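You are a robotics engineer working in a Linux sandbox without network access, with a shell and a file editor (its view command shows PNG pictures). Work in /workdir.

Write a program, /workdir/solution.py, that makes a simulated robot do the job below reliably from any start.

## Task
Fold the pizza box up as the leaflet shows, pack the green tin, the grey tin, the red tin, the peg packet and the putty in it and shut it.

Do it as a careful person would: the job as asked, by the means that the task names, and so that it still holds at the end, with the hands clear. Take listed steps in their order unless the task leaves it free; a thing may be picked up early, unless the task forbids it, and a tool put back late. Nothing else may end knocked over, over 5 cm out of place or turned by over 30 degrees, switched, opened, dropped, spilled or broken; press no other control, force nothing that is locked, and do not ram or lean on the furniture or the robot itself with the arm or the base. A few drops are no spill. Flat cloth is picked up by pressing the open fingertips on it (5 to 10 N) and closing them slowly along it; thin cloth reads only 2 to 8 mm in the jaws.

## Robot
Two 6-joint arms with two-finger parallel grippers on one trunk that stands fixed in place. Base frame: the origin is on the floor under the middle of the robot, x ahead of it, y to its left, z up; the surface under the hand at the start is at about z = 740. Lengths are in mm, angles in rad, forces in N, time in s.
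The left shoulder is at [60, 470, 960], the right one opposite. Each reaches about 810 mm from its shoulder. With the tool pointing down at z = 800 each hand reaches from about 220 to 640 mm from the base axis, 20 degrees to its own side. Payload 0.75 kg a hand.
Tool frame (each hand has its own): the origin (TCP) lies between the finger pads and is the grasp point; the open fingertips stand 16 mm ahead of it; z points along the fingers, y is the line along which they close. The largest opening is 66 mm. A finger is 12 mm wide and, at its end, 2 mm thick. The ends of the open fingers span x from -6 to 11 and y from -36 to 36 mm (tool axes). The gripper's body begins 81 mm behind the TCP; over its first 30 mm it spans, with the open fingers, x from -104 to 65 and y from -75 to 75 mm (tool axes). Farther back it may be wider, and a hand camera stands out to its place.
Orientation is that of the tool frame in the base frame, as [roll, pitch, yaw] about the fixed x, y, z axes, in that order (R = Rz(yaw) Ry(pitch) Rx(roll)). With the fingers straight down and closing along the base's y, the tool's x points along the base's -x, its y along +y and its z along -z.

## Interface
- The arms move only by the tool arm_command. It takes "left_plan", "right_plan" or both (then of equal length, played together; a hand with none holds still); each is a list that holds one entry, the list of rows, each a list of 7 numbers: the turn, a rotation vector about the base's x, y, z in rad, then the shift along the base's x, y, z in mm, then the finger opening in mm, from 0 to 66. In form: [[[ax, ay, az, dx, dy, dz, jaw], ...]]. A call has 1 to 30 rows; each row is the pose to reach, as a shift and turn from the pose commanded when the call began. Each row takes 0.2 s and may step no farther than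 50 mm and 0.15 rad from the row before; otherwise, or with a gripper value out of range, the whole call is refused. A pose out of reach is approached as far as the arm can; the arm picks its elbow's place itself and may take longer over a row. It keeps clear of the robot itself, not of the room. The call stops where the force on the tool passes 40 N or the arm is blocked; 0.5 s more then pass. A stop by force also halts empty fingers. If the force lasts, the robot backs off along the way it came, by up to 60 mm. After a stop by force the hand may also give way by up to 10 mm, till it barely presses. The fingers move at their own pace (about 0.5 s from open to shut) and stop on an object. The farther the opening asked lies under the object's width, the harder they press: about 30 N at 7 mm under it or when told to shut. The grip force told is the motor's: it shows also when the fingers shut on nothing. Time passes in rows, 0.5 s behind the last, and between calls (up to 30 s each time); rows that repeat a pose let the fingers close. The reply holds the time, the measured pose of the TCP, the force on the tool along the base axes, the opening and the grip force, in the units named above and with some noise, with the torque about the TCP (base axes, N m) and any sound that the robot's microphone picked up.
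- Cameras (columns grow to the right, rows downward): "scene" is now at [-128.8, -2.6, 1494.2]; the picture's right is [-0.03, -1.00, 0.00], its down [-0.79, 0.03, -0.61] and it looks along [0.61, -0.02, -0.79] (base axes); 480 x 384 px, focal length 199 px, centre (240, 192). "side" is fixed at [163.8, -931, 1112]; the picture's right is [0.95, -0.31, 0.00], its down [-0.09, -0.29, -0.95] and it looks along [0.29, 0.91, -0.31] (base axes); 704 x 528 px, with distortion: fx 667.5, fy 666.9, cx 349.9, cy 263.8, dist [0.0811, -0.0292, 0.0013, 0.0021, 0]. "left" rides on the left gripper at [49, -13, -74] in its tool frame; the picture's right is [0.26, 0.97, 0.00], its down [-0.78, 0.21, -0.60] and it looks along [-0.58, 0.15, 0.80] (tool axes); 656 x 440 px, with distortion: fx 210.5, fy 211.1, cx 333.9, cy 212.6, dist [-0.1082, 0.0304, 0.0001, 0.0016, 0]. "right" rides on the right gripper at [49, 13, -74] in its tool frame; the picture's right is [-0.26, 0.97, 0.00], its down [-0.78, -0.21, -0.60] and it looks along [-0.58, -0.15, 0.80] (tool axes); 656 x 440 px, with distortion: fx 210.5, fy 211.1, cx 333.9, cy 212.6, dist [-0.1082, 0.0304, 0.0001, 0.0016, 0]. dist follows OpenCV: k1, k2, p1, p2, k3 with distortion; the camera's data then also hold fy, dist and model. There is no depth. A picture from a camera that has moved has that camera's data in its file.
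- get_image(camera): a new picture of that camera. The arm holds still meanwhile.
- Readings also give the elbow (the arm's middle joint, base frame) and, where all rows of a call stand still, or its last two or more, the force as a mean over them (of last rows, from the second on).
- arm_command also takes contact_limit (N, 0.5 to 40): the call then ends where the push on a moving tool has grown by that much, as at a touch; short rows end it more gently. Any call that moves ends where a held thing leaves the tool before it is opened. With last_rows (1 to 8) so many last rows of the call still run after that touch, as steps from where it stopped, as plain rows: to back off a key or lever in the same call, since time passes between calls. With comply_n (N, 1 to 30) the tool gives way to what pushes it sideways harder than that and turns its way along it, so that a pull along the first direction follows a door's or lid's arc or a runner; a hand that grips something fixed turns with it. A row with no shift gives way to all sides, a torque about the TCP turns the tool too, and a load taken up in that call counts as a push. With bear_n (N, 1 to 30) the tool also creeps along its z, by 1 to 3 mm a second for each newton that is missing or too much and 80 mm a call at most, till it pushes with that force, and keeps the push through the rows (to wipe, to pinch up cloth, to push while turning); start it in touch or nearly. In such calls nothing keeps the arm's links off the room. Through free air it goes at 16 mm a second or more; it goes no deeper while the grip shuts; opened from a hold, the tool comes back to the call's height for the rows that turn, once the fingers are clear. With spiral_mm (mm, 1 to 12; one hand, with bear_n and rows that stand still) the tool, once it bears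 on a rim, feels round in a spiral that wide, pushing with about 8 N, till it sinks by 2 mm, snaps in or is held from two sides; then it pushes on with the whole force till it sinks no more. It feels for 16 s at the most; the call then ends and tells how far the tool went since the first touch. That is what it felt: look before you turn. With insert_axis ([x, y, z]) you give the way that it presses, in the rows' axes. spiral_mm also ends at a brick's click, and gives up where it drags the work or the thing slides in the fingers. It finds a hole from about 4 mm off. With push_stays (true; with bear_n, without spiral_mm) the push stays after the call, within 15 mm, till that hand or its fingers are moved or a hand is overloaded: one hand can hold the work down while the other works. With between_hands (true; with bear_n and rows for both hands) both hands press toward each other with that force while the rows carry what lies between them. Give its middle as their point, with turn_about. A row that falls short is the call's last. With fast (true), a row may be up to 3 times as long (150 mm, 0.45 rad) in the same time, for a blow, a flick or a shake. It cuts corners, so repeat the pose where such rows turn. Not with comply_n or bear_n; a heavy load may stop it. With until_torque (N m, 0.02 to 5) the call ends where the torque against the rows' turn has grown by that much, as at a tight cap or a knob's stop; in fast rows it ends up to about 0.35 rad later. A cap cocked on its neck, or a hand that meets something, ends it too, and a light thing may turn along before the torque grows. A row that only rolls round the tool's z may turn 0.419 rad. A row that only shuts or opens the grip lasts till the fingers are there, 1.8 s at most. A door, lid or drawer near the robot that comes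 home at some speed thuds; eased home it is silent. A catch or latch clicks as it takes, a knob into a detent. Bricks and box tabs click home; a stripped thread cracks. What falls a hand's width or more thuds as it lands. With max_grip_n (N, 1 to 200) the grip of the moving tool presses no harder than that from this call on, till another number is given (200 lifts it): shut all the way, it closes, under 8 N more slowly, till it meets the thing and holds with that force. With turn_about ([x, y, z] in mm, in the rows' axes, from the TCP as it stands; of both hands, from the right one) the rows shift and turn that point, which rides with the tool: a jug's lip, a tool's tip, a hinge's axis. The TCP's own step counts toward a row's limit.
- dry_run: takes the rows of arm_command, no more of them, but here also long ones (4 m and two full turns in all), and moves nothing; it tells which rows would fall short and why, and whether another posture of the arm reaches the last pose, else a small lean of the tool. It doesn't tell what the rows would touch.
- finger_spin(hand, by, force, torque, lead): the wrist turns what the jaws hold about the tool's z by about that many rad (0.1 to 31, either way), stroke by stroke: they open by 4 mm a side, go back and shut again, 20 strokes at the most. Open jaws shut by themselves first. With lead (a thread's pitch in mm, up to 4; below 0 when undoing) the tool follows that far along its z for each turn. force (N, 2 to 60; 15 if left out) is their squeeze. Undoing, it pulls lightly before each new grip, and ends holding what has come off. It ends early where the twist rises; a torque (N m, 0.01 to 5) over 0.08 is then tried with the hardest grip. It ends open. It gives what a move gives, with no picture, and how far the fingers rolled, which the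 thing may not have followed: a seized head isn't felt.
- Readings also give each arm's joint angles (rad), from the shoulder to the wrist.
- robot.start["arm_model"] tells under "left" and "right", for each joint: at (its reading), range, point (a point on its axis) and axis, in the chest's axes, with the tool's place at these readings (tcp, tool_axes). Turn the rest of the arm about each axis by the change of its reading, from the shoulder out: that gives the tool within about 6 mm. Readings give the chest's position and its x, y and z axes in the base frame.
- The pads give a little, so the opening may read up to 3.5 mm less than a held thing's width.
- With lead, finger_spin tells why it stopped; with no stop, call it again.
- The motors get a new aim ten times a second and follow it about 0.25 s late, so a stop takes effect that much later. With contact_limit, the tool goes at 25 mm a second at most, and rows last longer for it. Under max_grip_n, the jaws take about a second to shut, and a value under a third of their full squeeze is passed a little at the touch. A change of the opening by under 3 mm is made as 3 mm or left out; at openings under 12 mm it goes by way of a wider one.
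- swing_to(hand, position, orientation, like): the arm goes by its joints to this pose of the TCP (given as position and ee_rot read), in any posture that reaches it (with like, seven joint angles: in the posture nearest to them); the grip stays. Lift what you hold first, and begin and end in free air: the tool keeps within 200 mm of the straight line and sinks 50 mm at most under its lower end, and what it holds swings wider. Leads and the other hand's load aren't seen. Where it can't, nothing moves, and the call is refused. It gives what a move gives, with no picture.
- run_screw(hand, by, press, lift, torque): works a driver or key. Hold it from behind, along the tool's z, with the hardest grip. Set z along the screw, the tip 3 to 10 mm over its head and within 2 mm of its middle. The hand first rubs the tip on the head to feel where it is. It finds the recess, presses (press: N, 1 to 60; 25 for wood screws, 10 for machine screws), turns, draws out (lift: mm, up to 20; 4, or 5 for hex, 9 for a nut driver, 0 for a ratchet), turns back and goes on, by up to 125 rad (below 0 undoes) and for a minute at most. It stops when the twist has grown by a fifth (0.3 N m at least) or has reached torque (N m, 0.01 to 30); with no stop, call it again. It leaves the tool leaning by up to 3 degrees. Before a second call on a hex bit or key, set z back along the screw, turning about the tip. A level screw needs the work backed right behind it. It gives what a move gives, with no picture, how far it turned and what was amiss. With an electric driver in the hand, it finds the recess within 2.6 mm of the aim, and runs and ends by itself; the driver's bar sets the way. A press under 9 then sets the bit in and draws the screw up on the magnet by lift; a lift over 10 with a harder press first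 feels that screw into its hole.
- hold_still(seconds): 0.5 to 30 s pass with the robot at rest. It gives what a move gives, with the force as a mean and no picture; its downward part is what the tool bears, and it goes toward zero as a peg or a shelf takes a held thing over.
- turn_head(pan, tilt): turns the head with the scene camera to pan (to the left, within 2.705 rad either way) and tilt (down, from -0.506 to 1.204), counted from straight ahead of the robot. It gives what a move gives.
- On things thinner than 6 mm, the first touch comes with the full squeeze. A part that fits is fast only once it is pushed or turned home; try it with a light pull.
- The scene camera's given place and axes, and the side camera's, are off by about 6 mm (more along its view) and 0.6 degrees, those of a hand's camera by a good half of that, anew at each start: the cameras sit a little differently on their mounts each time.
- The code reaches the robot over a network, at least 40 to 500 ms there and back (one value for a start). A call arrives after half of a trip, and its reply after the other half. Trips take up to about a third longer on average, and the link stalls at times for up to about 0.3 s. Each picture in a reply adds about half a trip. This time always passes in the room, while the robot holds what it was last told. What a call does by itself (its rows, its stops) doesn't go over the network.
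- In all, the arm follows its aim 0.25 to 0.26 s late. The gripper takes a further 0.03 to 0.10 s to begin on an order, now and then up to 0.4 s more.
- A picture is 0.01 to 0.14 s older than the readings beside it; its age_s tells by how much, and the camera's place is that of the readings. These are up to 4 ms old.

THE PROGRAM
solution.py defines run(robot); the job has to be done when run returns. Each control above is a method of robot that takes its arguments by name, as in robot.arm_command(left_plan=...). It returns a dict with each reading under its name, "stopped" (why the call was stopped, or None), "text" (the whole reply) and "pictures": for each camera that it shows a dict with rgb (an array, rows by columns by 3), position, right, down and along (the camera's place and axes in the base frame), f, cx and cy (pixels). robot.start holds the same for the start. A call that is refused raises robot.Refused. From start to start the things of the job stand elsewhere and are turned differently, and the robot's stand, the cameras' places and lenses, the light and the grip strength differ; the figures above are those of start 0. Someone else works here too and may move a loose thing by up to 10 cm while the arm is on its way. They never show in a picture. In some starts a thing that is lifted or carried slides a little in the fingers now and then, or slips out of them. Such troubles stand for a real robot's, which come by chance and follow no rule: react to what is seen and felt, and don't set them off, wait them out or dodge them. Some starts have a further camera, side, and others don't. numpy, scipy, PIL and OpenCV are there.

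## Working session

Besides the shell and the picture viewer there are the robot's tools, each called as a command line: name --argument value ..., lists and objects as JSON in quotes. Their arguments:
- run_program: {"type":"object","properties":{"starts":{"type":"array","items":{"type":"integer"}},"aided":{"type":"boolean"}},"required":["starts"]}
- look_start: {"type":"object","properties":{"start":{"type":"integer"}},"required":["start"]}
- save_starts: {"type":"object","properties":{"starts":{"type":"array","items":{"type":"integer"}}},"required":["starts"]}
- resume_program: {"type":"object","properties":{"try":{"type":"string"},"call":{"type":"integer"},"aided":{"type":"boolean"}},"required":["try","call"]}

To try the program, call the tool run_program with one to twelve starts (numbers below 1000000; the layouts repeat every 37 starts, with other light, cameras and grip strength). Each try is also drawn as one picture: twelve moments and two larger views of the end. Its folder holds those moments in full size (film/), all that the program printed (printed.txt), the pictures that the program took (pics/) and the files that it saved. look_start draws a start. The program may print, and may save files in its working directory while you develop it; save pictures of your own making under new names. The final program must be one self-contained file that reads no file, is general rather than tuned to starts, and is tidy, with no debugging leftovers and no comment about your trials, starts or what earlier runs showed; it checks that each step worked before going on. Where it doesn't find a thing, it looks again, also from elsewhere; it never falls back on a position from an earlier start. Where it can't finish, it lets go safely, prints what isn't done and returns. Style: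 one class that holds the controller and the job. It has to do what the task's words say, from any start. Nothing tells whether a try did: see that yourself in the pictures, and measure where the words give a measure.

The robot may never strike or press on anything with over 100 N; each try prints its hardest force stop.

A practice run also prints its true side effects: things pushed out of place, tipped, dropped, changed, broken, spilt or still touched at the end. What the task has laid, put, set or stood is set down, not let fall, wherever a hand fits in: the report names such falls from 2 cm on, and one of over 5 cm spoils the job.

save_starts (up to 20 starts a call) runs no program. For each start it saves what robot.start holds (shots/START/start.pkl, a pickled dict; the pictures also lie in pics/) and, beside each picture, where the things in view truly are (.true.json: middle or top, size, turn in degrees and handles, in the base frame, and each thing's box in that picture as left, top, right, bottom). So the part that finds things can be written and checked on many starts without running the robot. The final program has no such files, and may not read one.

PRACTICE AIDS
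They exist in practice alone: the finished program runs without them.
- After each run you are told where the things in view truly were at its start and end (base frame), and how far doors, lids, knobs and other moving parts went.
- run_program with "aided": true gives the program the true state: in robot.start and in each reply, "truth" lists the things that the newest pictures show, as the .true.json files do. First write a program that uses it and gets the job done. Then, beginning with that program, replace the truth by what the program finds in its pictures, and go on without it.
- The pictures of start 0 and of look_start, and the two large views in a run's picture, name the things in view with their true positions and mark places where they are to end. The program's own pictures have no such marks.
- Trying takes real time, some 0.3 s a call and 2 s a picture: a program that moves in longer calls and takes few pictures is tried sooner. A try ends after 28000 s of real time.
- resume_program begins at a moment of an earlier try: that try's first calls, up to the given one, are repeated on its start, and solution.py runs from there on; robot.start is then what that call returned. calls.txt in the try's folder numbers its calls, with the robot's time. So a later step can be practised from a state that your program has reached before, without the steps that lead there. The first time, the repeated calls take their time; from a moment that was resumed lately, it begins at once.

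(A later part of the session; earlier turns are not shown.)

```bash
cd /workdir; sed -n 330,382p src/10_head.py; cat src/30_vision.py
```

```text
    return np.stack([column, row], axis=-1), seen


def sample(image, pixels):
    return map_coordinates(image, [pixels[..., 1], pixels[..., 0]], order=1, mode="nearest")


def plan_grid(low, high, cell, height=0.0):
    """A grid of points at a height above the table."""
    x, y = np.meshgrid(*(np.arange(a, b, cell) for a, b in zip(low, high)), indexing="ij")
    return np.stack([x, y, np.full(x.shape, TABLE_Z + height)], axis=-1)


def covered(votes, grid, polygons):
    """The sum of the votes on a grid that lie within any of the polygons."""
    mask, cell = np.zeros(votes.shape, np.uint8), grid[1, 0, 0] - grid[0, 0, 0]
    for polygon in polygons:
        corners = (polygon - grid[0, 0, :2])[:, ::-1] * 16 / cell
        cv2.fillPoly(mask, [np.round(corners).astype(np.int32)], 1, shift=4)
    return float((votes * mask).sum())


def shades(colour):
    """Lightness, red over green and blue over green, as logarithms against the table nearby."""
    red, green, blue = np.moveaxis(np.log(colour + 10), 2, 0)
    logs = np.dstack([(red + green + blue) / 3, red - green, blue - green])
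    least = colour.min(2)
    white = np.median(logs[least >= np.percentile(least, 92)], axis=0)
    plain = (np.abs(logs - white) < (0.45, 0.08, 0.1)).all(2)[..., None] + np.float32(1e-4)
    sums = np.dstack([(logs - white) * (plain > 1), plain])[::8, ::8]
    sums = cv2.resize(cv2.GaussianBlur(sums, (0, 0), 7), least.shape[::-1])
    return logs - white - sums[..., :3] / (sums[..., 3:] + 0.02)


def likeness(view, name):
    """For each pixel, from 0 to 1, whether it has the colour of the thing."""
    thing = THINGS[name]
    along, across = (view.shade[..., 1:] @ axis for axis in (thing.hue, thing.hue[::-1] * (1, -1)))
    depth = (along - thing.apex) * sin(thing.opening) - np.abs(across) * cos(thing.opening)
    return np.clip(0.5 + depth / 0.03, 0, 1)


def ring_mean(plan, cell, inner, outer, weight=np.ones_like):
    """For each cell of a plan the mean over a ring round it, weighted according to the bearing."""
    count = int(outer / cell) + 1
    x, y = np.mgrid[-count:count + 1, -count:count + 1] * cell
    ring = np.clip(0.5 + np.minimum(np.hypot(x, y) - inner, outer - np.hypot(x, y)) / cell, 0, 1)
    return cv2.filter2D(plan.astype(np.float32), -1, ring * weight(np.arctan2(y, x)) / ring.sum())


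def roundness(plan, cell, inner, outer):
    """For each cell of a plan, up to 1, how clearly an edge runs all round it between these radii."""
    dx, dy = np.gradient(plan, cell)
    # ------------------------------------------------------------ seeing
    def make_view(self, name, picture):
        colour = cv2.GaussianBlur(np.asarray(picture["rgb"], np.float32), (0, 0), 0.7)
        total = colour.sum(2)
        tan = (colour[..., 0] - colour[..., 2]) / (total + 20)
        limit = np.where(np.abs(tan) < 0.1, 0.4, 0.12) * np.percentile(total, 90)
        dark = (total < limit).astype(np.uint8)
        dark = cv2.dilate(cv2.morphologyEx(dark, cv2.MORPH_OPEN, np.ones((7, 7))), np.ones((7, 7)))
        left, _, right = np.linalg.svd(np.c_[picture["right"], picture["down"], picture["along"]])
        told = pose(left @ right, picture["position"])
        joints = None
        if name in HANDS:
            joints = self.nominal_joints(name, told @ inverse(camera_mount(name)))
        return SimpleNamespace(
            name=name, colour=colour, shade=shades(colour), tan=tan, dark=dark.astype(np.float32),
            told=told, joints=joints, dist=np.array(picture.get("dist", np.zeros(5)), float),
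            lens=np.array([[picture["f"], 0, picture["cx"]],
                           [0, picture.get("fy", picture["f"]), picture["cy"]], [0, 0, 1]], float))

    def look(self, name):
        return self.make_view(name, self.robot.get_image(camera=name)["pictures"][name])

    def camera(self, view):
        """The calibrated pose of the camera when it took this view."""
        error = self.errors[view.name]
        mount = pose(turn(error[-3:]), error[-6:-3])
        if view.name in HANDS:
            return self.tip_at(view.name, view.joints) @ camera_mount(view.name) @ mount
        return view.told @ mount

    def box(self):
        return on_table(self.place)

    def find_blank(self, views):
        """Match the blank's shape against a plan view of card colour; tell how well it fits."""
        cell = 5.0
        grid = plan_grid((-150, -750), (900, 750), cell, CARD)
        x, y = grid[..., 0], grid[..., 1]
        votes, weights = np.zeros_like(x), np.zeros_like(x)
        for view in views:
            pixels, seen = project(view, self.camera(view), grid)
            seen &= (sample(view.dark, pixels) < 0.5) & (x > STAND_X - 40)
            tan = sample(view.tan, pixels)
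            table = seen & (x < 620) & (np.abs(y + 100) < 300)
            if table.sum() > 500:
                white, card = np.percentile(tan[table], [15, 85])
                weight = seen * (0.3 if view.name in HANDS else 1.0)
                votes += weight * np.clip((tan - white) / max(card - white, 0.08) * 4 - 2.6, -1, 1)
                weights += weight
        plan = (votes / np.maximum(weights, 0.5)).astype(np.float32)
        span = np.arange(-84, 85) * cell
        local = np.stack(np.meshgrid(span, span, indexing="ij"), axis=-1)
        inside = on_blank(local).astype(np.float32)
        shape = 2.5 * inside - 1.5 * cv2.dilate(inside, np.ones((13, 13)))
        best = -np.inf
        for degrees in range(-60, 61, 2):
            spin = cv2.getRotationMatrix2D((84, 84), degrees, 1)
            score = cv2.matchTemplate(plan, cv2.warpAffine(shape, spin, shape.shape), cv2.TM_CCORR)
            if score.max() > best:
                best = score.max()
                i, j = np.unravel_index(score.argmax(), score.shape)
                self.place = np.array([x[i + 84, 0], y[0, j + 84], np.radians(degrees)])
        return best / inside.sum()

    def edges(self, view, reach):
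        """Points of the box's outline against the table, and where the view shows them."""
        camera = inverse(self.box()) @ self.camera(view)
        eye, fold = camera[:3, 3], partial(folded, self.angles, RIM.owners)
        points, normals, tangents = fold(RIM.points), fold(RIM.normals, 0), fold(np.cross(UP, RIM.normals), 0)
        out = unit(np.cross(tangents, points - eye))
        out *= np.sign((out * normals).sum(1, keepdims=True))
        probes = cast(eye, points + out * np.reshape((-3, 0.5, 5), (3, 1, 1)))
        hidden = np.any([within(cast(eye, apply(frame, PANELS[name].outline)), probes)
                         for name, frame in panel_frames(self.angles).items()], axis=0)
        flat = RIM.points + CARD / 2 * UP * np.sign((out * np.cross(normals, tangents)).sum(1, keepdims=True))
        pixels, across, seen = image_normals(view, camera, fold(flat), out, tangents)
        seen &= hidden[0] & ~hidden[1] & ~hidden[2] & (sample(view.dark, pixels) < 0.5)
        pixels, across = pixels[seen], across[seen]
        offsets = np.arange(-reach - 3, reach + 3.01, 0.5)
        line = pixels[:, None] + across[:, None] * offsets[:, None]
        tan = sample(view.tan, line)
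        white = np.abs(sample(view.shade[..., 2], line + 3 * across[:, None])) < 0.16
        strength = (tan[:, :-4] - tan[:, 4:]) * (white & (sample(view.dark, line) < 0.5))[:, 2:-2]
        offset, peak = strongest_step(strength, offsets[2:-2], reach)
        good = peak > 0.03
        return SimpleNamespace(view=view, sought=seen.sum(), owners=RIM.owners[seen][good], flat=flat[seen][good],
                               pixels=(pixels + across * offset[:, None])[good], across=across[good])

    def edge_misfit(self, edges, place, points):
        shown = project(edges.view, inverse(on_table(place)) @ self.camera(edges.view), points)[0]
        return ((shown - edges.pixels) * edges.across).sum(1)

    def fingertip_pixels(self, views):
        """The corners of the two open fingertips, which stay dark in all views of a hand."""
        bright = np.percentile([view.colour.max(2) for view in views], 75, axis=0)
        expected = project(views[0], camera_mount(views[0].name), TIP_CORNERS)[0]
        corners = []
        for (column, row), side in zip((expected - 25).astype(int), (-1, 1)):
            patch = cv2.resize(bright[row:row + 50, column:column + 50], None, fx=4, fy=4,
                               interpolation=cv2.INTER_CUBIC)
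            dark = patch < np.percentile(patch, [3, 70]).mean()
            _, labels, stats, _ = cv2.connectedComponentsWithStats(dark.astype(np.uint8))
            ys, xs = np.nonzero(labels == 1 + stats[1:, cv2.CC_STAT_AREA].argmax())
            k = np.argmin(ys + 0.5 * side * xs)
            corners.append([column + (xs[k] - 1.5) / 4, row + (ys[k] - 2.5) / 4])
        return np.array(corners)

    def calibrate(self, views):
        """Fit the arms' and cameras' errors and the blank's place to the blank's rim in all
        views; return for each camera the number of rim points that fit and their share."""
        names = list(self.errors)
        spread = np.concatenate([ARM_SPREAD if n in HANDS else CAMERA_SPREAD for n in names]
                                + [[200, 200, 1]])
        values = np.concatenate([self.errors[n] for n in names] + [self.place])
        ends = np.cumsum([len(self.errors[n]) for n in names])
        *parts, self.place = np.split(values, ends)
        self.errors = dict(zip(names, parts))
        *slots, place_slots = np.split(np.arange(len(values)), ends)
        slots = dict(zip(names, slots))
        prior = np.r_[np.zeros(ends[-1]), self.place]
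        own = {hand: [view for view in views if view.name == hand] for hand in HANDS}
        corners = {hand: self.fingertip_pixels(own[hand]) for hand in HANDS}

        def tip_misfit(view):
            mount = inverse(self.tip_at(view.name, view.joints)) @ self.camera(view)
            return (project(view, mount, TIP_CORNERS)[0] - corners[view.name]).ravel()

        for reach in (30, 20, 12, 7, 4, 3, 3):
            found = [self.edges(view, max(3, reach / 4) if view.name == "scene" else reach) for view in views]
            terms = [(partial(self.edge_misfit, edges, self.place, edges.flat),
                      np.r_[slots[edges.view.name], place_slots], 1.0, reach / 4) for edges in found]
            terms += [(partial(tip_misfit, own[hand][0]), slots[hand], 8.0, reach) for hand in HANDS]
            descend(values, prior, spread * np.sqrt(3 / reach), terms)
        return [((np.abs(term[0]()) < 1.5).sum() + 20) / (edges.sought + 20)
                for edges, term in zip(found, terms) if edges.view.name in HANDS]

    def survey(self):
        """Find the blank, look at it from several postures and calibrate both arms on it."""
        views = [self.look(name) for name in self.errors]
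        self.find_blank(views)
        for hand in HANDS:
            self.swing(hand, shifted(self.tip(hand), (0, 0, -30)))
        stations = (  # v of each hand, then u, height, yaw and leans, mirrored for the right hand
            (110, -230, -10, 190, 0, -12, 10), (190, -120, 40, 130, -80, 0, 25),
            (50, -290, 70, 140, -150, 12, 30), (150, -200, 90, 90, -60, -12, 35),
            (30, -300, 20, 100, 40, -18, 8), (180, -130, -20, 120, -30, 18, 15))
        for v_left, v_right, u, height, yaw, lean_u, lean_v in stations:
            goals = {}
            for (hand, s), v in zip(HANDS.items(), (v_left, v_right)):
                position = apply(self.box(), (u, v, height))
                position[0] = max(position[0], STAND_X + 100)
                goal = self.reachable(hand, pose(tool(s * yaw, lean_u, s * lean_v), position))
                goals[hand] = [stop(position, goal[:3, :3], OPEN)] * 2
            self.move(goals, frame=BASE)
            views += [self.look(hand) for hand in HANDS]
        views += self.overlook() + self.look_from(SEARCH_STATIONS[0])
        self.find_blank(views)
        fits = self.calibrate(views)
        self.dbg(f"calibrated {np.round(np.array(fits) * 100).astype(int)}")
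        if min(fits) < 0.3:
            raise Setback("the pictures of the blank disagree")

    def box_top(self):
        return folded(self.angles, RIM.owners, RIM.points)[:, 2].max()

    def look_from(self, station):
        """A view from each hand. A station gives each its x, y, height, yaw and leans."""
        top = self.box_top()
        goals = {}
        for hand, (x, y, height, *angles) in zip(HANDS, station):
            goal = self.reachable(hand, pose(tool(*angles), (x, y, TABLE_Z + max(height, top + 40))))
            goals[hand] = stop(goal[:3, 3], goal[:3, :3], OPEN)
        self.travel(goals, BASE, linger=True)
        for hand in HANDS:
            if np.linalg.norm(self.lag(hand)) > 4:
                self.swing(hand, self.aim(hand))
        return [self.look(hand) for hand in HANDS]

    def overlook(self):
        return self.look_from(BOX_STATION)

    def fit_box(self, views, moved):
        """Fit the box's place and fold angles to the views: roughly by the card-coloured area,
        then by its outline. Return the share of the outline that fits."""
        grid = plan_grid((STAND_X, -420), (LEAFLET_X, 240), 3.0)
        plans = []
        for view in views:
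            pixels, seen = project(view, self.camera(view), grid)
            warmth = sample(view.shade[..., 1] - view.shade[..., 2], pixels)
            votes = np.clip((warmth - 0.25) / 0.1, -1, 1) * seen * (sample(view.dark, pixels) < 0.5)
            plans.append((self.camera(view)[:3, 3] - TABLE_Z * UP, votes))
        prior = np.r_[self.place, list(self.angles.values())]
        spread = np.r_[30, 30, 0.15, [30 if name in moved else 3 if angle else 0.01
                                      for name, angle in self.angles.items()]]
        free = np.flatnonzero(spread > 0.01)

        def area_score(values):
            frame = shifted(on_table(values), -TABLE_Z * UP)
            panels = [apply(frame @ fold, PANELS[name].outline)
                      for name, fold in panel_frames(dict(zip(PANELS, values[3:]))).items()]
            return (sum(covered(votes, grid, [cast(eye, panel) for panel in panels]) for eye, votes in plans)
                    - 4 * (((values - prior) / spread) ** 2).sum())

        def misfit(edges):
            return self.edge_misfit(edges, values, folded(dict(zip(PANELS, values[3:])), edges.owners, edges.flat))

        steps = np.diag(spread)[[0, 1, 2] + [3 + list(PANELS).index(name) for name in moved]]
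        values = climb(area_score, prior.copy(), steps, (0.3, 1, 0.3, 0.1, 0.1))[0]
        for reach in (12, 7, 4, 3):
            self.place, self.angles = values[:3].copy(), dict(zip(PANELS, values[3:]))
            found = [self.edges(view, reach) for view in views]
            descend(values, prior, spread / 3, [(partial(misfit, edges), free, 1.0, reach / 3) for edges in found])
        self.place, self.angles = values[:3].copy(), dict(zip(PANELS, values[3:]))
        return sum((np.abs(misfit(edges)) < 1.5).sum() for edges in found) / (sum(edges.sought for edges in found) + 10)

    def locate(self, *moved):
        """Measure the box's place and folds; the named creases may be far from what is expected."""
        views, place, angles, fits = self.overlook(), self.place, self.angles, []
        for shift, share in product(GUESSES, (1, 0.5, 0.1) if moved else (1,)):
            self.place, self.angles = place + shift, {**angles, **{name: share * angles[name] for name in moved}}
            fits.append((self.fit_box(views, moved), self.place, self.angles))
            if fits[-1][0] > 0.78:
                break
        fit, self.place, self.angles = max(fits, key=lambda entry: entry[0])
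        if fit < 0.5:
            self.place, self.angles = place, angles
            raise Setback("the box doesn't look as it should")

    def spot(self, name, view, low, high, bonus=0.0):
        """The place within these bounds that looks most like the thing, and how much so (0 to 1)."""
        thing, cell = THINGS[name], 1.25
        grid = plan_grid(np.subtract(low, 50), np.add(high, 50), cell, thing.size[2] - 5 * (not thing.round))
        eye = self.camera(view)[:3, 3]
        pixels, seen = project(view, self.camera(view), grid)
        seen &= unit(eye - grid)[..., 2] > 0.55
        like = sample(likeness(view, name), pixels) * seen
        light, red, blue = (sample(view.shade[..., k], pixels) for k in range(3))
        if thing.round:
            plain = np.abs(light - cv2.GaussianBlur(light, (0, 0), 1.5)) < 0.08
            score = 1.7 * ring_mean(like * plain, cell, -1, 11) * roundness(light, cell, 12.8, 17)
        else:
            like = cv2.morphologyEx(like, cv2.MORPH_CLOSE, np.ones((9, 9)))
            score = ring_mean(like, cell, -1, 21) - 3 * ring_mean(like, cell, 42, 50)
        score -= 1.5 * ring_mean((blue - red > 0.4) & (light > -1.5) & (like < 0.5), cell, 35, 50)
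        rank = (score + bonus * (np.linalg.norm(grid - grid.mean((0, 1)), axis=2) < 20))[40:-40, 40:-40]
        best = np.add(np.unravel_index(rank.argmax(), rank.shape), 40)
        place = np.r_[grid[tuple(best)][:2], 0.0]

        def filled(values):
            top = top_face(name, values)
            corners = cast(eye - TABLE_Z * UP, np.r_[top, top * (1, 1, 0)], grid[0, 0, 2] - TABLE_Z)
            return covered(votes, grid[near], [cv2.convexHull(corners.astype(np.float32))[:, 0]])
        if not thing.round:
            near = tuple(slice(k - 40, k + 41) for k in best)
            votes = (like - 0.45 * seen * (light > -1.7))[near]
            place = max((climb(filled, place + (0, 0, yaw), np.diag([1, 1, 0.06]), (4, 2, 1, 0.4))
                         for yaw in (0, 1, 2)), key=lambda fit: fit[1])[0]
        return place, score[tuple(best)]

    def find(self, *names):
        """Find these things, from further stations where one isn't seen."""
        scores = dict.fromkeys(names, 0.45)
        for station in SEARCH_STATIONS:
            for view, name in product(self.look_from(station), [name for name in names if scores[name] < 0.75]):
                place, score = self.spot(name, view, (STAND_X + 20, -500), (760, 360))
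                if score > scores[name]:
                    self.things[name], scores[name] = place, score
            if min(scores.values()) >= 0.75:
                break
        for name in names:
            if scores[name] == 0.45:
                self.things.pop(name, None)
                raise Setback(f"the {name} is nowhere to be seen")
            self.dbg(f"spot {name} {self.things[name]} {scores[name]:.2f}", thing=name)

    def glance(self, hand, name, expected):
        """Look for a thing with the hand above it; tell whether it lies about as expected."""
        place, score = self.spot(name, self.look(hand), expected[:2] - 110, expected[:2] + 110, 0.2)
        place[2] = expected[2] + (not THINGS[name].round) * ((place[2] - expected[2] + np.pi / 2) % np.pi - np.pi / 2)
        self.things[name] = place
        self.dbg(f"glance {place} {score:.2f}", thing=name)
        if score < 0.4:
            self.find(name)
        return score >= 0.4 and np.all(np.abs(place - expected) < (8, 8, 0.25))
```

```bash
cd /workdir; cat src/35_things.py
```

```text
    # ------------------------------------------------------------ getting about
    def here(self, hand):
        """The hand's last waypoint in the box frame."""
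        return carried(inverse(self.box()), self.last_stop(hand))

    def raised(self, hand, height):
        """The hand's last waypoint without its push and at least this high."""
        now = self.here(hand)
        return stop([*now.pose[:2, 3], max(height, now.pose[2, 3])], now.pose[:3, :3], now.jaw)

    def eased(self, hand, waypoint):
        """The waypoint, leant as far as the arm needs to reach it."""
        leant = inverse(self.box()) @ self.reachable(hand, self.box() @ waypoint.pose, 0)
        return stop(leant[:3, 3], leant[:3, :3], waypoint.jaw, waypoint.push)

    def travel(self, goals, frame=None, linger=False):
        """Go up, over the box and down to a waypoint for each hand."""
        height, paths = max(90, self.box_top() + 30), {}
        for hand, goal in goals.items():
            if frame is not None:
                goal = carried(inverse(self.box()) @ frame, goal)
            above = stop([*goal.pose[:2, 3], max(height, goal.pose[2, 3])], goal.pose[:3, :3], goal.jaw)
            paths[hand] = [self.eased(hand, self.raised(hand, height)), self.eased(hand, above)]
            paths[hand] += [goal] * (1 + linger)
        self.move(paths)

    def hold_down(self, hand, spot, rotation, brace=(0, 0), force=27.0):
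        """From just above it, press the box on the table with the shut fingers."""
        self.move({hand: [stop([*spot, CARD - 0.8], rotation, finger=UP),
                          stop([*spot, CARD - 0.8], rotation, 0, [*brace, -force], UP)]}, 25)

    def let_up(self, hand):
        now = self.here(hand)
        self.move({hand: [self.raised(hand, 0), self.raised(hand, now.pose[2, 3] + 8)]}, 40)

    def gap(self, hand):
        return self.reply[hand + "_finger_gap"]

    def let_go(self):
        """Set down what is carried, release what is pinched and draw both hands back."""
        for hand in HANDS:
            self.move({hand: [self.raised(hand, 0)]}, 40)
            now = self.here(hand)
            if self.gap(hand) > now.jaw + 14:
                self.move({hand: [stop([*now.pose[:2, 3], 9], now.pose[:3, :3])]}, 40)
            if self.gap(hand) > now.jaw + 0.8:
                self.grip(hand, min(self.gap(hand) + 20, OPEN))
        paths = {}
        for hand in HANDS:
            now = self.here(hand)
            back = -now.pose[:3, 2] if now.pose[2, 3] > WALL_H + 10 else UP
            paths[hand] = [stop(now.pose[:3, 3] + 60 * back, now.pose[:3, :3], now.jaw)]
        self.move(paths, 60)

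    # ------------------------------------------------------------ carrying things
    def obstacles(self, name, place):
        """Points that a hand must keep clear of when it takes or sets the thing at this place."""
        rim = folded(self.angles, RIM.owners, RIM.points)[::2]
        y, height = (grid.ravel() for grid in np.mgrid[-480:420:20, 0:320:20])
        leaflet = max(LEAFLET_X, place[0] + 35) + LEAFLET_SLOPE * height
        stand = np.linspace((STAND_X, -300, STAND_Z), (STAND_X, 300, STAND_Z), 31)
        return np.vstack([apply(self.box(), rim[rim[:, 2] > 10]), np.c_[leaflet, y, TABLE_Z + height], stand]
                         + [top_face(other, self.things[other]) + TABLE_Z * UP
                            for other in self.things if other != name])

    def awkwardness(self, hand, target, jaw, obstacles, load=None):
        """A cost for how near a pose is to the arm's limits and to the obstacles."""
        slack = self.slack(hand, target)
        room = clearance(target, jaw, obstacles, load) if slack > -0.1 else 0
        return max(0, 15 - 100 * slack, 15 - 400 * slack) + 150 / room if room > 2.5 else np.inf

    def plan_carry(self, name, targets):
        """The best hand, grip and end pose. A target holds x, y, turn, height and a cost."""
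        thing, start = THINGS[name], on_table(self.things[name])
        around, grips = self.obstacles(name, self.things[name]), {}
        turns = product(range(0, 360, 15), [0]) if thing.round else product(range(0, 360, 90), (-10, 0, 10))
        for hand, (yaw, tilt), lean in product(HANDS, turns, range(-50, 51, 5)):
            position = (-np.clip(50 - abs(lean), 3, 10) * sin(lean), 0, 4.5 + TIP_HALF * abs(sin(lean)) + 0.3 * abs(tilt))
            hold = pose(turn_deg(UP, yaw)) @ pose(turn_deg((1, 0, 0), tilt) @ tool(0, lean), position)
            width = thing.size[0 if yaw % 180 else 1]
            cost = (abs(lean) + 1.5 * abs(tilt) + 2.5 * (width - thing.size[1])
                    + self.awkwardness(hand, start @ hold, min(width + 20, OPEN), around))
            if cost < grips.get((hand, width, lean, tilt), (np.inf,))[0]:
                grips[hand, width, lean, tilt] = cost, hold, self.joints_for(hand, start @ hold)[5]
        around, best = self.obstacles(name, WORK_PLACE), SimpleNamespace(cost=np.inf)
        pairs = sorted((grips[key][0] + target[4], key, target) for key, target in product(grips, targets))
        for least, key, (*place, level, _) in pairs:
            if least + 12 > best.cost:
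                break
            hand, width, (_, hold, roll) = *key[:2], grips[key]
            end = shifted(on_table(place) @ hold, (level - 1) * UP)
            cost = least + self.awkwardness(hand, end, width + 14, around, thing.size)
            if cost < best.cost:
                cost += 2 * abs(self.joints_for(hand, end)[5] - roll)
            if cost < best.cost:
                best = SimpleNamespace(cost=cost, hand=hand, hold=hold, width=width, end=end,
                                       place=np.array(place), lean=key[2:])
        if best.cost == np.inf:
            raise Setback(f"no hand gets at the {name}")
        self.dbg(f"plan {name} {self.things[name]} {best.hand} lean {best.lean} w {best.width} to {best.place} cost {best.cost:.0f}")
        return best

    def approach(self, name, targets):
        """Bring a hand over the thing, following it until it lies where it was last seen."""
        for _ in range(5):
            plan, expected = self.plan_carry(name, targets), self.things[name]
            hover = shifted(on_table(expected) @ plan.hold, 42 * UP)
            goals = {hand: stop((340, 330 * s - 60, TABLE_Z + 220), tool(0, 0, 10 * s), OPEN)
                     for hand, s in HANDS.items()}
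            goals[plan.hand] = stop(hover[:3, 3], hover[:3, :3], OPEN)
            self.travel(goals, BASE, linger=True)
            if self.glance(plan.hand, name, expected):
                return plan
        raise Setback(f"the {name} isn't where it seemed to be")

    def way_over(self, name, plan, start):
        """Waypoints that carry the thing as low as the obstacles allow."""
        around = self.obstacles(name, start[:3, 3])
        poses = list(map(self.between(plan.hand, start, plan.end)[0], np.linspace(0, 1, 14)))
        lifts = [next((lift for lift in range(15, 160, 8) if clearance(
            shifted(frame, lift * UP), plan.width, around, THINGS[name].size) > 10), 160) for frame in poses]
        lifts = [min(max(lifts[:k + 2]), max(lifts[max(k - 1, 0):])) for k in range(len(lifts))]
        return [stop(frame[:3, 3] + lift * UP, frame[:3, :3]) for frame, lift in zip(poses, lifts)]

    def carry(self, name, targets):
        """Take the thing to the best of the targets, set it down and see where it lies."""
        plan = self.approach(name, targets)
        hand, start = plan.hand, on_table(self.things.pop(name)) @ plan.hold
        self.move({hand: [stop(start[:3, 3] + lift * UP, start[:3, :3], min(plan.width + 20, OPEN))
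                          for lift in (26, 0)]}, 70, BASE)
        if abs(self.grip(hand, 0) + 1.5 - plan.width) > 4.5:
            self.dbg("missed", hand)
            raise Setback(f"the fingers missed the {name}")
        self.dbg("took", hand)
        self.move({hand: self.way_over(name, plan, start)}, 110, BASE)
        if self.gap(hand) < plan.width - 8:
            raise Setback(f"the {name} slipped from the fingers")
        position, rotation = plan.end[:3, 3], plan.end[:3, :3]
        self.move({hand: [stop(position, rotation)]}, 50, BASE)
        self.dbg("set", hand)
        self.grip(hand, min(plan.width + 14, OPEN))
        self.move({hand: [stop(position + 35 * UP, rotation, min(plan.width + 14, OPEN))]
                   + [stop(position + 65 * UP, rotation, OPEN)] * 2}, 90, BASE)
        self.glance(hand, name, plan.place)

    def vacant(self, name, spot):
        return all(np.hypot(*(place[:2] - spot)) > (THINGS[name].size[0] + THINGS[other].size[0]) / 2 + 12
                   for other, place in self.things.items() if other != name)

    def in_way(self, name, place, margin=8.0):
        """Whether the blank or a finger will need the room that the thing takes at this place."""
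        outline = top_face(name, place)
        points = outline + margin * unit(outline - outline.mean(0))
        local = [apply(inverse(on_table(stage)), points) for stage in np.linspace(self.place, WORK_PLACE, 9)[1:]]
        u, v, _ = local[-1].T
        fingers = (np.abs(u) < 176) & (np.abs(v + 31) < 27) | (np.abs(u) < 40) & (v > 0) & (v < 330)
        return fingers.any() or on_blank(np.array(local)).any()

    def in_box(self, name, place, margin=0.0):
        """Whether the thing at this place lies in the box, clear of where wings and flap go."""
        u, v, _ = apply(inverse(self.box()), top_face(name, place)).T
        return max(np.abs(u).max(), np.abs(v + 6).max()) < 79 - margin

    def remoteness(self, spot):
        """By how much a spot lies beyond the reach of an upright hand."""
        return max(0, min(np.hypot(*(arm.shoulder[:2] - spot)) for arm in self.arms.values()) - 585)

    def parking(self, name, cost=0.0):
        """Targets beside the blank, the cheaper the nearer they are to the thing and to an arm."""
        yaws = np.arange(0, 360, 30) if THINGS[name].round else np.r_[60:121:15, 240:301:15]
        return [(*spot, yaw, 0.0, cost + 0.4 * self.remoteness(spot) + 0.05 * np.hypot(*(self.things[name][:2] - spot)))
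                for spot in PARKING if self.vacant(name, spot)
                for yaw in np.radians(yaws) if not self.in_way(name, (*spot, yaw), 14)]

    def slots(self, name):
        """Targets in the box: the tins belong in a row at the front, the packets behind them."""
        homes, targets = TIN_HOMES if THINGS[name].round else BLOCK_HOMES, []
        for u, v in product(range(-54, 55, 18), range(-64, 45, 12)):
            spot, cost = apply(self.box(), (u, v, 0))[:2], 1.5 * np.linalg.norm(homes - (u, v), axis=1).min()
            if self.vacant(name, spot):
                targets += [(*spot, yaw, CARD, cost) for yaw in self.place[2] + np.radians(np.arange(0, 360, 30))
                            if self.in_box(name, (*spot, yaw), 6)]
        return targets

    def make_room(self):
        """Move the things aside that lie where the blank is to be folded."""
        for _ in range(4):
            self.find(*THINGS)
            blocking = [name for name in THINGS if self.in_way(name, self.things[name])]
            if not blocking:
                return
            for name in sorted(blocking, key=lambda name: -abs(self.things[name][1])):
                self.carry(name, self.parking(name))
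        raise Setback("things still lie in the way")

    def pack(self, name):
        """Put a thing in the box; one that lies far off may first be set down nearer."""
        self.goal = PACK_PLACE
        self.straighten(25, 8)
        if name not in self.things:
            self.find(name)
        for detour in (60, 120, 300, 300):
            place = self.things[name]
            if self.in_box(name, place):
                return
            self.carry(name, self.slots(name) + self.parking(name, detour - 0.5 * self.remoteness(place[:2])))
        raise Setback(f"the {name} isn't in the box")
```

```bash
cd /workdir; cat src/40_job.py src/90_main.py
```

```text
    # ------------------------------------------------------------ folding
    def drag_blank(self):
        """Slide the blank under two fingertips. The wrists lean outward, so that they don't jam."""
        paths = {}
        for hand, spot in zip(HANDS, ((0, 70, 2), (60, -205, 2))):
            track = [apply(on_table(place), spot) for place in np.linspace(self.place, self.goal, 6)]
            lean = turn_deg(np.cross(UP, track[0] - self.arms[hand].shoulder), 22) @ tool()
            push = 3.5 * unit(track[-1] - track[0]) - 5.5 * UP
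            paths[hand] = [stop(point, self.reachable(hand, pose(lean, point))[:3, :3], 0, force, UP)
                           for point, force in [(track[0] + 8 * UP, 0 * UP), (track[0], -4 * UP)]
                           + [(point, push) for point in track]]
        self.travel({hand: path[0] for hand, path in paths.items()}, BASE)
        self.move(paths, 45, BASE)

    def drag_box(self):
        """Slide the box by its front wall."""
        self.travel({"left": stop((0, EAR_V, 14), tool(), 30)})
        self.grip("left", 0)
        self.check_pinch("left", "front wall")
        self.move({"left": [carried(on_table(self.goal), stop((0, EAR_V, 14), tool(), 0, -UP))]}, 45, BASE)
        self.grip("left", 30)

    def straighten(self, shift=15.0, degrees=5.0):
        """Slide the box to its working place, unless it is within these bounds of it."""
        for patience in (1, 1, 1.2, 1.4, 1.6, 2):
            error = (self.goal - self.place) / patience
            if np.hypot(*error[:2]) < shift and abs(error[2]) < np.radians(degrees):
                return
            (self.drag_box if self.angles["inner"] > 70 else self.drag_blank)()
            self.place = self.place + 0.9 * (self.goal - self.place)
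            self.dbg("dragged", "left", "right")
            self.move({hand: [self.raised(hand, 0), self.raised(hand, 20)] for hand in HANDS}, 50)
            self.locate()
        raise Setback("the box doesn't slide into place")

    def begin_fold(self, *creases):
        self.straighten()
        self.loose = creases

    def check_fold(self, name, least):
        """Look at the box, and make sure that a crease stays folded by at least this angle."""
        self.locate(*self.loose)
        if self.angles[name] < least:
            raise Setback(f"the {name} stands at only {self.angles[name]:.0f} degrees")

    def check_pinch(self, hand, name):
        self.dbg("pinch " + name, hand)
        if not 0.8 < self.gap(hand) < 12:
            raise Setback(f"the {name} isn't between the fingers")

    def on_flap(self, crease, out, radius, angle, rotation, jaw=0.0, inward=0.0, onward=0.0, sink=0.0):
        """The outer fingertip on an arc about a crease, pushing toward the crease and along the arc."""
        radial, along = cos(angle) * out + sin(angle) * UP, cos(angle) * UP - sin(angle) * out
        return stop(crease + radius * radial - sink * UP, rotation, jaw,
                    onward * along - inward * radial, out)

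    def pry_up(self, hand, name, arc, width, inward, onward):
        """Press a fingertip against the edge of a panel that lies flat and lift it by friction,
        so far that it no longer springs back to the table."""
        for firm in (1, 1.1, 1.25) if self.angles[name] < 8 else ():
            self.move({hand: [arc(width + 9, 0, 0, -2), arc(width, 0, 2, -2.5), arc(width, 0, 7, -2.5)]}, 20)
            self.move({hand: [arc(width - 1, angle, firm * inward * a, onward * b) for angle, a, b in (
                (0, 1, -0.1), (10, 1, 0.75), (20, 0.95, 1), (31, 0.9, 1))]}, 45)
            self.dbg("lifted", "right", "left")
            held = np.hypot(*self.lag(hand)[:2]) < 14
            self.move({hand: [arc(width - 1, 24, inward / 2, onward / 3), arc(width - 1, 14, 2, -1)] * int(held)
                       + [arc(width + 7, 14 if held else 36), arc(width + 11, 14), arc(width + 9, 0, sink=-4)]}, 60)
            if held:
                return

    def fold_side(self, s):
        out = np.array([s, 0.0, 0.0])
        crease = np.array([s * SIDE_U, -20.0, 0.0])
        holder, lifter = tool(-90 - 20 * s, -12 * s, 28), turn_deg(UP, -8 * s) @ tool(90, 6 * s, -32)
        spot = (5 * s, 36)

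        def arc(radius, angle, inward=0.0, onward=0.0, sink=1.0, jaw=OPEN):
            return self.on_flap(crease, out, radius, angle, lifter, jaw, inward, onward, sink)

        name = "far side" if s > 0 else "near side"
        self.begin_fold(name)
        start = max(0, self.angles[name] - 18)
        self.travel({"left": stop([*spot, 10], holder, finger=UP), "right": arc(62, start, sink=-8)})
        self.hold_down("left", spot, holder, (7 * s, 0), 24)
        self.pry_up("right", name, arc, 53, 19, 9.5)
        self.move({"right": [arc(62, start, 0, -2), arc(53, start, 1, -2), arc(53, start, 6, -2)]}, 20)
        self.move({"right": [arc(53, max(a, start), n, 3, sink=9) for a, n in ((20, 7), (32, 6), (45, 5), (60, 3), (75, 1))]}, 40)
        self.dbg("75", "right")
        self.move({"right": [arc(43, a, 0, f, jaw=36) for a, f in ((90, 3), (110, 3), (130, 3), (142, 9))]}, 40)
        self.robot.hold_still(seconds=15)
        self.dbg("135", "left", "right")
        self.move({"right": [arc(43, a, jaw=36) for a in (135, 110, 85, 72)] + [arc(85, 80, jaw=36)]}, 50)
        self.angles[name] = 84
        self.let_up("left")
        self.check_fold(name, 84 if start < 50 else 82)

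    def fold_ear(self, s, hand):
        e, other = HANDS[hand], "left" if hand == "right" else "right"
        side = "far" if s > 0 else "near"
        name = f"{side} {'front' if e > 0 else 'back'} ear"
        holder, spot = (tool(0, 0, -27), (-12 * s, -75)) if e > 0 else (tool(), (25 - 25 * s, EAR_V, 10))

        def at(angle, jaw, height=36):
            spin = turn_deg(UP, s * e * angle)
            crease = (s * (SIDE_U + 33 * cos(self.angles[side + " side"])), e * EAR_V, height)
            return stop(crease + spin @ (0, e * 36, 0), spin @ tool(-90 * s * e), jaw)
        self.begin_fold(name)
        if e < 0:
            self.travel({hand: at(-15, 50), other: stop(spot, holder, 36)})
            self.grip(other, 0)
            self.move({other: [stop(spot, holder, 0, (0, 0, -15))]})
        else:
            self.travel({hand: at(-15, 50), other: stop([*spot, 10], holder, finger=UP)})
            self.hold_down(other, spot, holder, force=20)
        self.grip(hand, 0)
        self.check_pinch(hand, name)
        self.move({hand: [at(angle, 0) for angle in range(0, 151, 15)]}, 80)
        self.check_pinch(hand, name)
        self.robot.hold_still(seconds=8)
        self.move({hand: [at(angle, 0) for angle in (130, 110, 90)] + [at(88, 24), at(88, 24, 80)]}, 80)
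        self.angles[name] = 85
        if e < 0:
            self.move({other: [self.raised(other, 0)]})
            self.grip(other, 36)
        self.let_up(other)
        self.check_fold(name, 50)

    def fold_front(self):
        out = np.array([0.0, 1.0, 0.0])
        foot, top = np.array([5.0, WALL_V, 0]), np.array([5.0, EAR_V, WALL_H + CARD / 2])
        holder, spot = tool(0, -5, -38), (-25, -40)

        def arc(radius, angle, inward=0.0, onward=0.0, sink=0.5, lean=35):
            return self.on_flap(foot, out, radius, angle, tool(0, 0, lean), 40, inward, onward, sink)

        def over(angle, lean, jaw, onward, radius=45):
            return self.on_flap(top, out, radius, 90 + angle, tool(0, 0, lean), jaw, 0, onward)
        self.begin_fold("front")
        self.travel({"right": stop([*spot, 10], holder, finger=UP), "left": arc(120, 0, sink=-9, lean=8)})
        self.hold_down("right", spot, holder, (0, 2), 26)
        meet = [arc(119, 0, 0, -1, lean=8), arc(110, 0, 3, -1.5, lean=8), arc(110, 0, 6, -1.5, lean=8)]
        self.move({"left": meet}, 20)
        self.move({"left": [arc(109, 7, 8, 1.2, 0, 8), arc(108, 16, 8, 2, 0, 8), arc(116, 15, lean=8),
                            arc(122, 10, lean=8), arc(119, 0, sink=-4, lean=8)]}, 50)
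        self.move({"left": meet}, 20)
        self.dbg("under", "left")
        self.move({"left": [arc(109, 3, 5, 0.5, 0, 25), arc(108, 9, 5, 1, 0, 35)] + [arc(r, a, n, f, 1, lean) for r, a, n, f, lean in (
            (107, 20, 5, 2.5, 35), (106, 33, 4, 3.5, 33), (106, 45, 3, 2.5, 30), (106, 60, 2, 2, 28), (104, 75, 1, 2, 26), (103, 88, 0, 2, 26))]}, 50)
        self.dbg("90", "left")
        self.move({"left": [arc(r, a, lean=35) for r, a in ((107, 70), (110, 50), (112, 32), (125, 28))]}, 70)
        self.dbg("rest", "left")

        def held(wall, inner, jaw=0.0, reach=35):
            along = [cos(angle) * out + sin(angle) * UP for angle in (wall, inner)]
            return stop(foot + CARD / 2 * UP + WALL_H * along[0] + reach * along[1], tool(0, 0, 90 - inner), jaw)
        self.move({"left": [held(35, 44, 50, 72), held(35, 44, 50)]}, 60)
        self.grip("left", 0)
        self.check_pinch("left", "inner wall")
        self.move({"left": [held(45, inner) for inner in (65, 85, 102)]}, 60)
        self.dbg("creased", "left")
        self.move({"left": [held(wall, 102) for wall in (60, 75, 89)]}, 50)
        self.dbg("up", "left")
        for a, f in ((15, 1), (35, 3), (60, 5), (85, 5)):
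            self.move({"left": [over(a, a / 5, 30, f, 33)]}, 40)
            self.dbg("over %d" % a, "left")

        def pliers(v, w, jaw, lean, down):
            return stop((5, v, w), tool(0, 0, lean), jaw, (0, -1.5 * (jaw > 50), -down), -out)
        self.move({"left": [over(85, 17, 0, 5, 33), pliers(58, 57, 0, -7, 5), pliers(58, 57, 64, -7, 5)]}, 30)
        self.dbg("open", "left")
        self.move({"left": [pliers(v, w, jaw, -6, 5) for v, w, jaw in ((59, 45, 60), (64, 34, 52), (68, 27, 42))]
                   + [stop((5, 86, 14), tool(0, 0, -4), 39, (0, 0, -4))]}, 30)
        self.dbg("pliers", "left")
        self.sounds = []
        self.grip("left", 0)
        for lean in (-7, -12, -16):
            self.dbg("squeezed", "left")
            if self.sounds.count("click") < 2:
                self.move({"left": [stop((5, 92, 13), tool(0, 0, lean), 0, (0, 0, -4))]}, 30)
        self.grip("left", 30)
        self.move({"left": [stop((5, EAR_V, w), tool(), jaw) for w, jaw in ((15, 34), (80, OPEN), (110, OPEN))]}, 60)
        self.let_up("right")
        self.angles.update(front=90, top=80, inner=100)
        self.check_fold("front", 80)

    def lock_front(self):
        def press(height, force=0.0):
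            return stop((0, EAR_V - 1, height), tool(-90), OPEN, (0, 0, -force))
        self.travel({"left": press(WALL_H + 10)})
        self.move({"left": [press(WALL_H + 2), press(WALL_H + 2, 27)]}, 30)
        self.robot.hold_still(seconds=6)
        self.dbg("pressed", "left")
        self.let_up("left")
        self.angles.update(top=90, inner=90)
        if "click" not in self.sounds:
            raise Setback("the tabs haven't clicked home")

    def on_panel(self, name, point, rotation, jaw=0.0, push=(0, 0, 0), **angles):
        """A waypoint given on the flat blank, carried along with a panel as it is folded."""
        return carried(panel_frames({**self.angles, **angles})[name], stop(point, rotation, jaw, push))

    def raise_back(self):
        def on_wall(tilt, jaw=0.0):
            tip = about(turn_deg((-1, 0, 0), tilt), np.array([0, WALL_V, 0]))
            return carried(tip, stop((0, EAR_V, 14), tool(), jaw))

        def on_end(back, lean, jaw=0.0, depth=28):
            held = self.on_panel("flap", (0, depth - FLAP_END_V, CARD / 2), DOWN, back=back, lid=0, flap=0)
            return stop(held.pose[:3, 3], tool(0, 0, -lean), jaw)
        self.begin_fold("back", "lid")
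        self.travel({"left": on_wall(0, 36), "right": on_end(12, 60, OPEN, -45)})
        self.grip("left", 0)
        for tilt in (6, 10, 14):
            self.move({"left": [on_wall(tilt)]}, 30)
            self.dbg("tilted", "left")
        self.move({"right": [on_end(14, 60, OPEN)]}, 80)
        self.dbg("round", "right")
        self.grip("right", 14)
        self.move({"left": [on_wall(0)]}, 30)
        self.grip("left", 36)
        self.dbg("down", "left", "right")
        holder, spot = tool(-90, 0, 25), (0, -35)
        self.travel({"left": stop([*spot, 10], holder, finger=UP)})
        self.hold_down("left", spot, holder)
        self.move({"right": [on_end(26, 62, 14)]}, 60)
        self.grip("right", 0)
        self.check_pinch("right", "flap")
        for back in (40, 55, 70, 88):
            self.move({"right": [on_end(back - 7, 97 - back), on_end(back, 90 - back)]}, 80)
            self.dbg("up", "right")
        self.robot.hold_still(seconds=8)
        self.move({"right": [on_end(back, 90 - back) for back in range(82, 51, -6)]}, 80)
        self.grip("right", 50)
        self.move({"right": [on_end(52, 38, 50, -20)]}, 80)
        self.angles.update(back=29, lid=-3, flap=-1)
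        self.let_up("left")
        self.check_fold("back", 12)

    def hold_floor(self, waiting):
        """Press the floor down with the left hand, while the right one goes to a waypoint."""
        holder, spot = tool(-90, 0, 25), (0, -35)
        self.travel({"left": stop([*spot, 10], holder, finger=UP), "right": waiting})
        self.hold_down("left", spot, holder)

    def fold_wing(self, s):
        name = "far wing" if s > 0 else "near wing"
        rotation = turn_deg(UP, 4 + 18 * s) @ tool(90 + 90 * s, 0, -90)

        def pinch(angle, jaw=0.0, v=-297):
            return self.on_panel(name, (s * (WING_U + 37.5 - s / 2), v, CARD / 2), rotation, jaw,
                                 (0, -2 * (jaw == 0), 0), **{name: angle})
        self.begin_fold(name, "back", "flap")
        start = self.angles[name]
        end = 158 if start < 70 else np.clip(158 + (92 - start) / SPRING_BACK, 158, 170)
        self.hold_floor(pinch(start, OPEN, -400))
        self.move({"right": [pinch(start, OPEN)]})
        self.grip("right", 0)
        self.check_pinch("right", name)
        self.move({"right": [pinch(angle) for angle in np.linspace(start, end, 14)]}, 70)
        self.dbg("turned", "right")
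        self.robot.hold_still(seconds=10)
        self.move({"right": [pinch(angle) for angle in (135, 120, 105, 90)]}, 70)
        self.grip("right", 24)
        self.move({"right": [pinch(90, 24, -400)]})
        self.angles[name] = 89
        self.let_up("left")
        self.check_fold(name, 88.5 if start < 70 else 86)

    def fold_flap(self):
        def pinch(flap, jaw=0.0, depth=27):
            return self.on_panel("flap", (0, depth - FLAP_END_V, CARD / 2), tool(0, 0, -90), jaw, flap=flap)
        self.begin_fold("flap", "back")
        self.hold_floor(pinch(0, OPEN, -30))
        self.move({"right": [pinch(0, OPEN)]})
        self.grip("right", 0)
        self.check_pinch("right", "flap")
        self.move({"right": [pinch(flap) for flap in range(0, 121, 12)]}, 70)
        self.dbg("turned", "right")
        self.robot.hold_still(seconds=8)
        self.move({"right": [pinch(flap) for flap in (105, 90, 72)]}, 70)
        self.grip("right", 40)
        self.move({"right": [pinch(72, 40, -40)]})
        self.angles["flap"] = 70
        self.let_up("left")
        self.check_fold("flap", 45)

    def shut(self):
        def behind(back, lid, reach, lean, jaw=0.0, force=0.0, gap=0.0):
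            touch = self.on_panel("lid", (0, -TOP_V - reach, -gap), DOWN, 0, (0, 0, force), back=back, lid=lid)
            return stop(touch.pose[:3, 3], tool(0, 0, -lean), jaw, touch.push, (0, 1, 0))

        def tuck(lid, flap, force=0.0):
            touch = self.on_panel("flap", (0, -FLAP_V - 26, 0), DOWN, 0, (0, 0, force), back=90, lid=lid, flap=flap)
            return stop(touch.pose[:3, 3], tool(0, 0, 50), 0, touch.push)

        def hook(v, w, force=0.0, jaw=20):
            return stop((0, v, w), tool(0, 0, 45), jaw, (0, 0, -force), (0, -1, 0))
        self.locate()
        self.begin_fold("lid", "back")
        back, lid = self.angles["back"], self.angles["lid"]
        self.travel({"left": hook(81, 62, jaw=36), "right": behind(back, lid, 215, 60, gap=20)})
        self.move({"left": [hook(82, 50, 0, 36), hook(84.5, 49, 2), hook(84.5, 49, 7)]}, 30)
        self.move({"right": [behind(back, lid, 165, 60, gap=20)]}, 80)
        rise = [(40, 0, 165, 62), (55, 0, 160, 62), (70, 0, 130, 58), (86, 0, 58, 50, OPEN, 1), (90, 15, 58, 45, OPEN, 5),
                (90, 30, 58, 38, OPEN, 5), (90, 45, 58, 34, OPEN, 5), (90, 56, 58, 33, OPEN, 4)]
        rise = [behind(max(a, back), max(b, lid), *rest) for a, b, *rest in rise]
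        self.move({"right": rise}, 50)
        self.dbg("up", "left", "right")
        if self.lag("right")[1] < -7:
            self.move({"right": rise[::-1]}, 50)
            self.angles.update(back=50, lid=20)
            raise Setback("a wing catches on the side")
        self.move({"left": [hook(84.5, 50, 0, 24), hook(90, 62, 0, 24), hook(128, 70, 0, 0), hook(122, 135, 0, 0)]}, 60)
        self.dbg("left away", "right")
        self.move({"right": [behind(90, 67, 58, 33, OPEN, 2)]}, 30)
        self.dbg("down", "right")
        for args in ((67, 60), (67, 75, 1), (67, 95, 2), (67, 118, 4)):
            self.move({"left": [tuck(*args)]}, 40)
            self.dbg("tuck", "left", "right")
        for lid, flap in ((74, 114), (81, 108)):
            self.move({"left": [tuck(lid, flap, 4)], "right": [behind(90, lid, 58, 31, OPEN, 8)]}, 30)
            self.dbg("in", "left", "right")
        self.move({"left": [stop((0, 130, 80), tool(0, 0, 50))]}, 40)
        self.dbg("left away", "right")
        self.move({"right": [behind(90, 91, 58, 30, OPEN, 12)]}, 30)
        self.dbg("home", "right")
        self.robot.hold_still(seconds=10)
        self.dbg("home", "right")
        self.let_up("right")
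        self.move({"right": [self.raised("right", 130)]})
        self.dbg("free", "right")
        self.angles.update(back=88, lid=93, flap=87)
        self.check_fold("lid", 85)

    # ------------------------------------------------------------ the job
    def lay_out(self):
        self.make_room()
        self.locate()
        self.straighten(8, 2)
        self.make_room()

    def steps(self):
        steps = [("finding the blank", self.survey), ("laying the blank out", self.lay_out)]
        sides = (("far", 1), ("near", -1))
        steps += [(f"the {side} side", partial(self.fold_side, s)) for side, s in sides]
        steps += [(f"the {side} front ear", partial(self.fold_ear, s, "left")) for side, s in sides]
        steps += [("the front wall", self.fold_front), ("locking the front wall", self.lock_front)]
        steps += [(f"the {side} back ear", partial(self.fold_ear, s, "right")) for side, s in sides]
        steps += [("the back wall", self.raise_back)]
        steps += [(f"the {side} wing", partial(self.fold_wing, s)) for side, s in sides]
        steps += [("the flap", self.fold_flap)]
        steps += [(f"packing the {name}", partial(self.pack, name)) for name in THINGS]
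        return steps + [("shutting the lid", self.shut)]

    def attempt(self, title, step, tries=4):
        for retry in range(tries):
            try:
                if retry and step != self.survey:
                    self.locate(*self.loose)
                self.loose = ()
                for arm in self.arms.values():
                    arm.most_push = MOST_PUSH
                step()
                return True
            except (Setback, self.robot.Refused) as trouble:
                print(f"Trouble with {title}: {trouble}")
                with suppress(Setback, self.robot.Refused):
                    self.let_go()
        return False

    def run(self):
        steps = self.steps()
        while steps and self.attempt(*steps[0]):
            steps.pop(0)
        print("Not done: " + ", ".join(title for title, _ in steps) if steps else "The box is packed and shut.")

def run(robot):
    PizzaBoxJob(robot).run()
```

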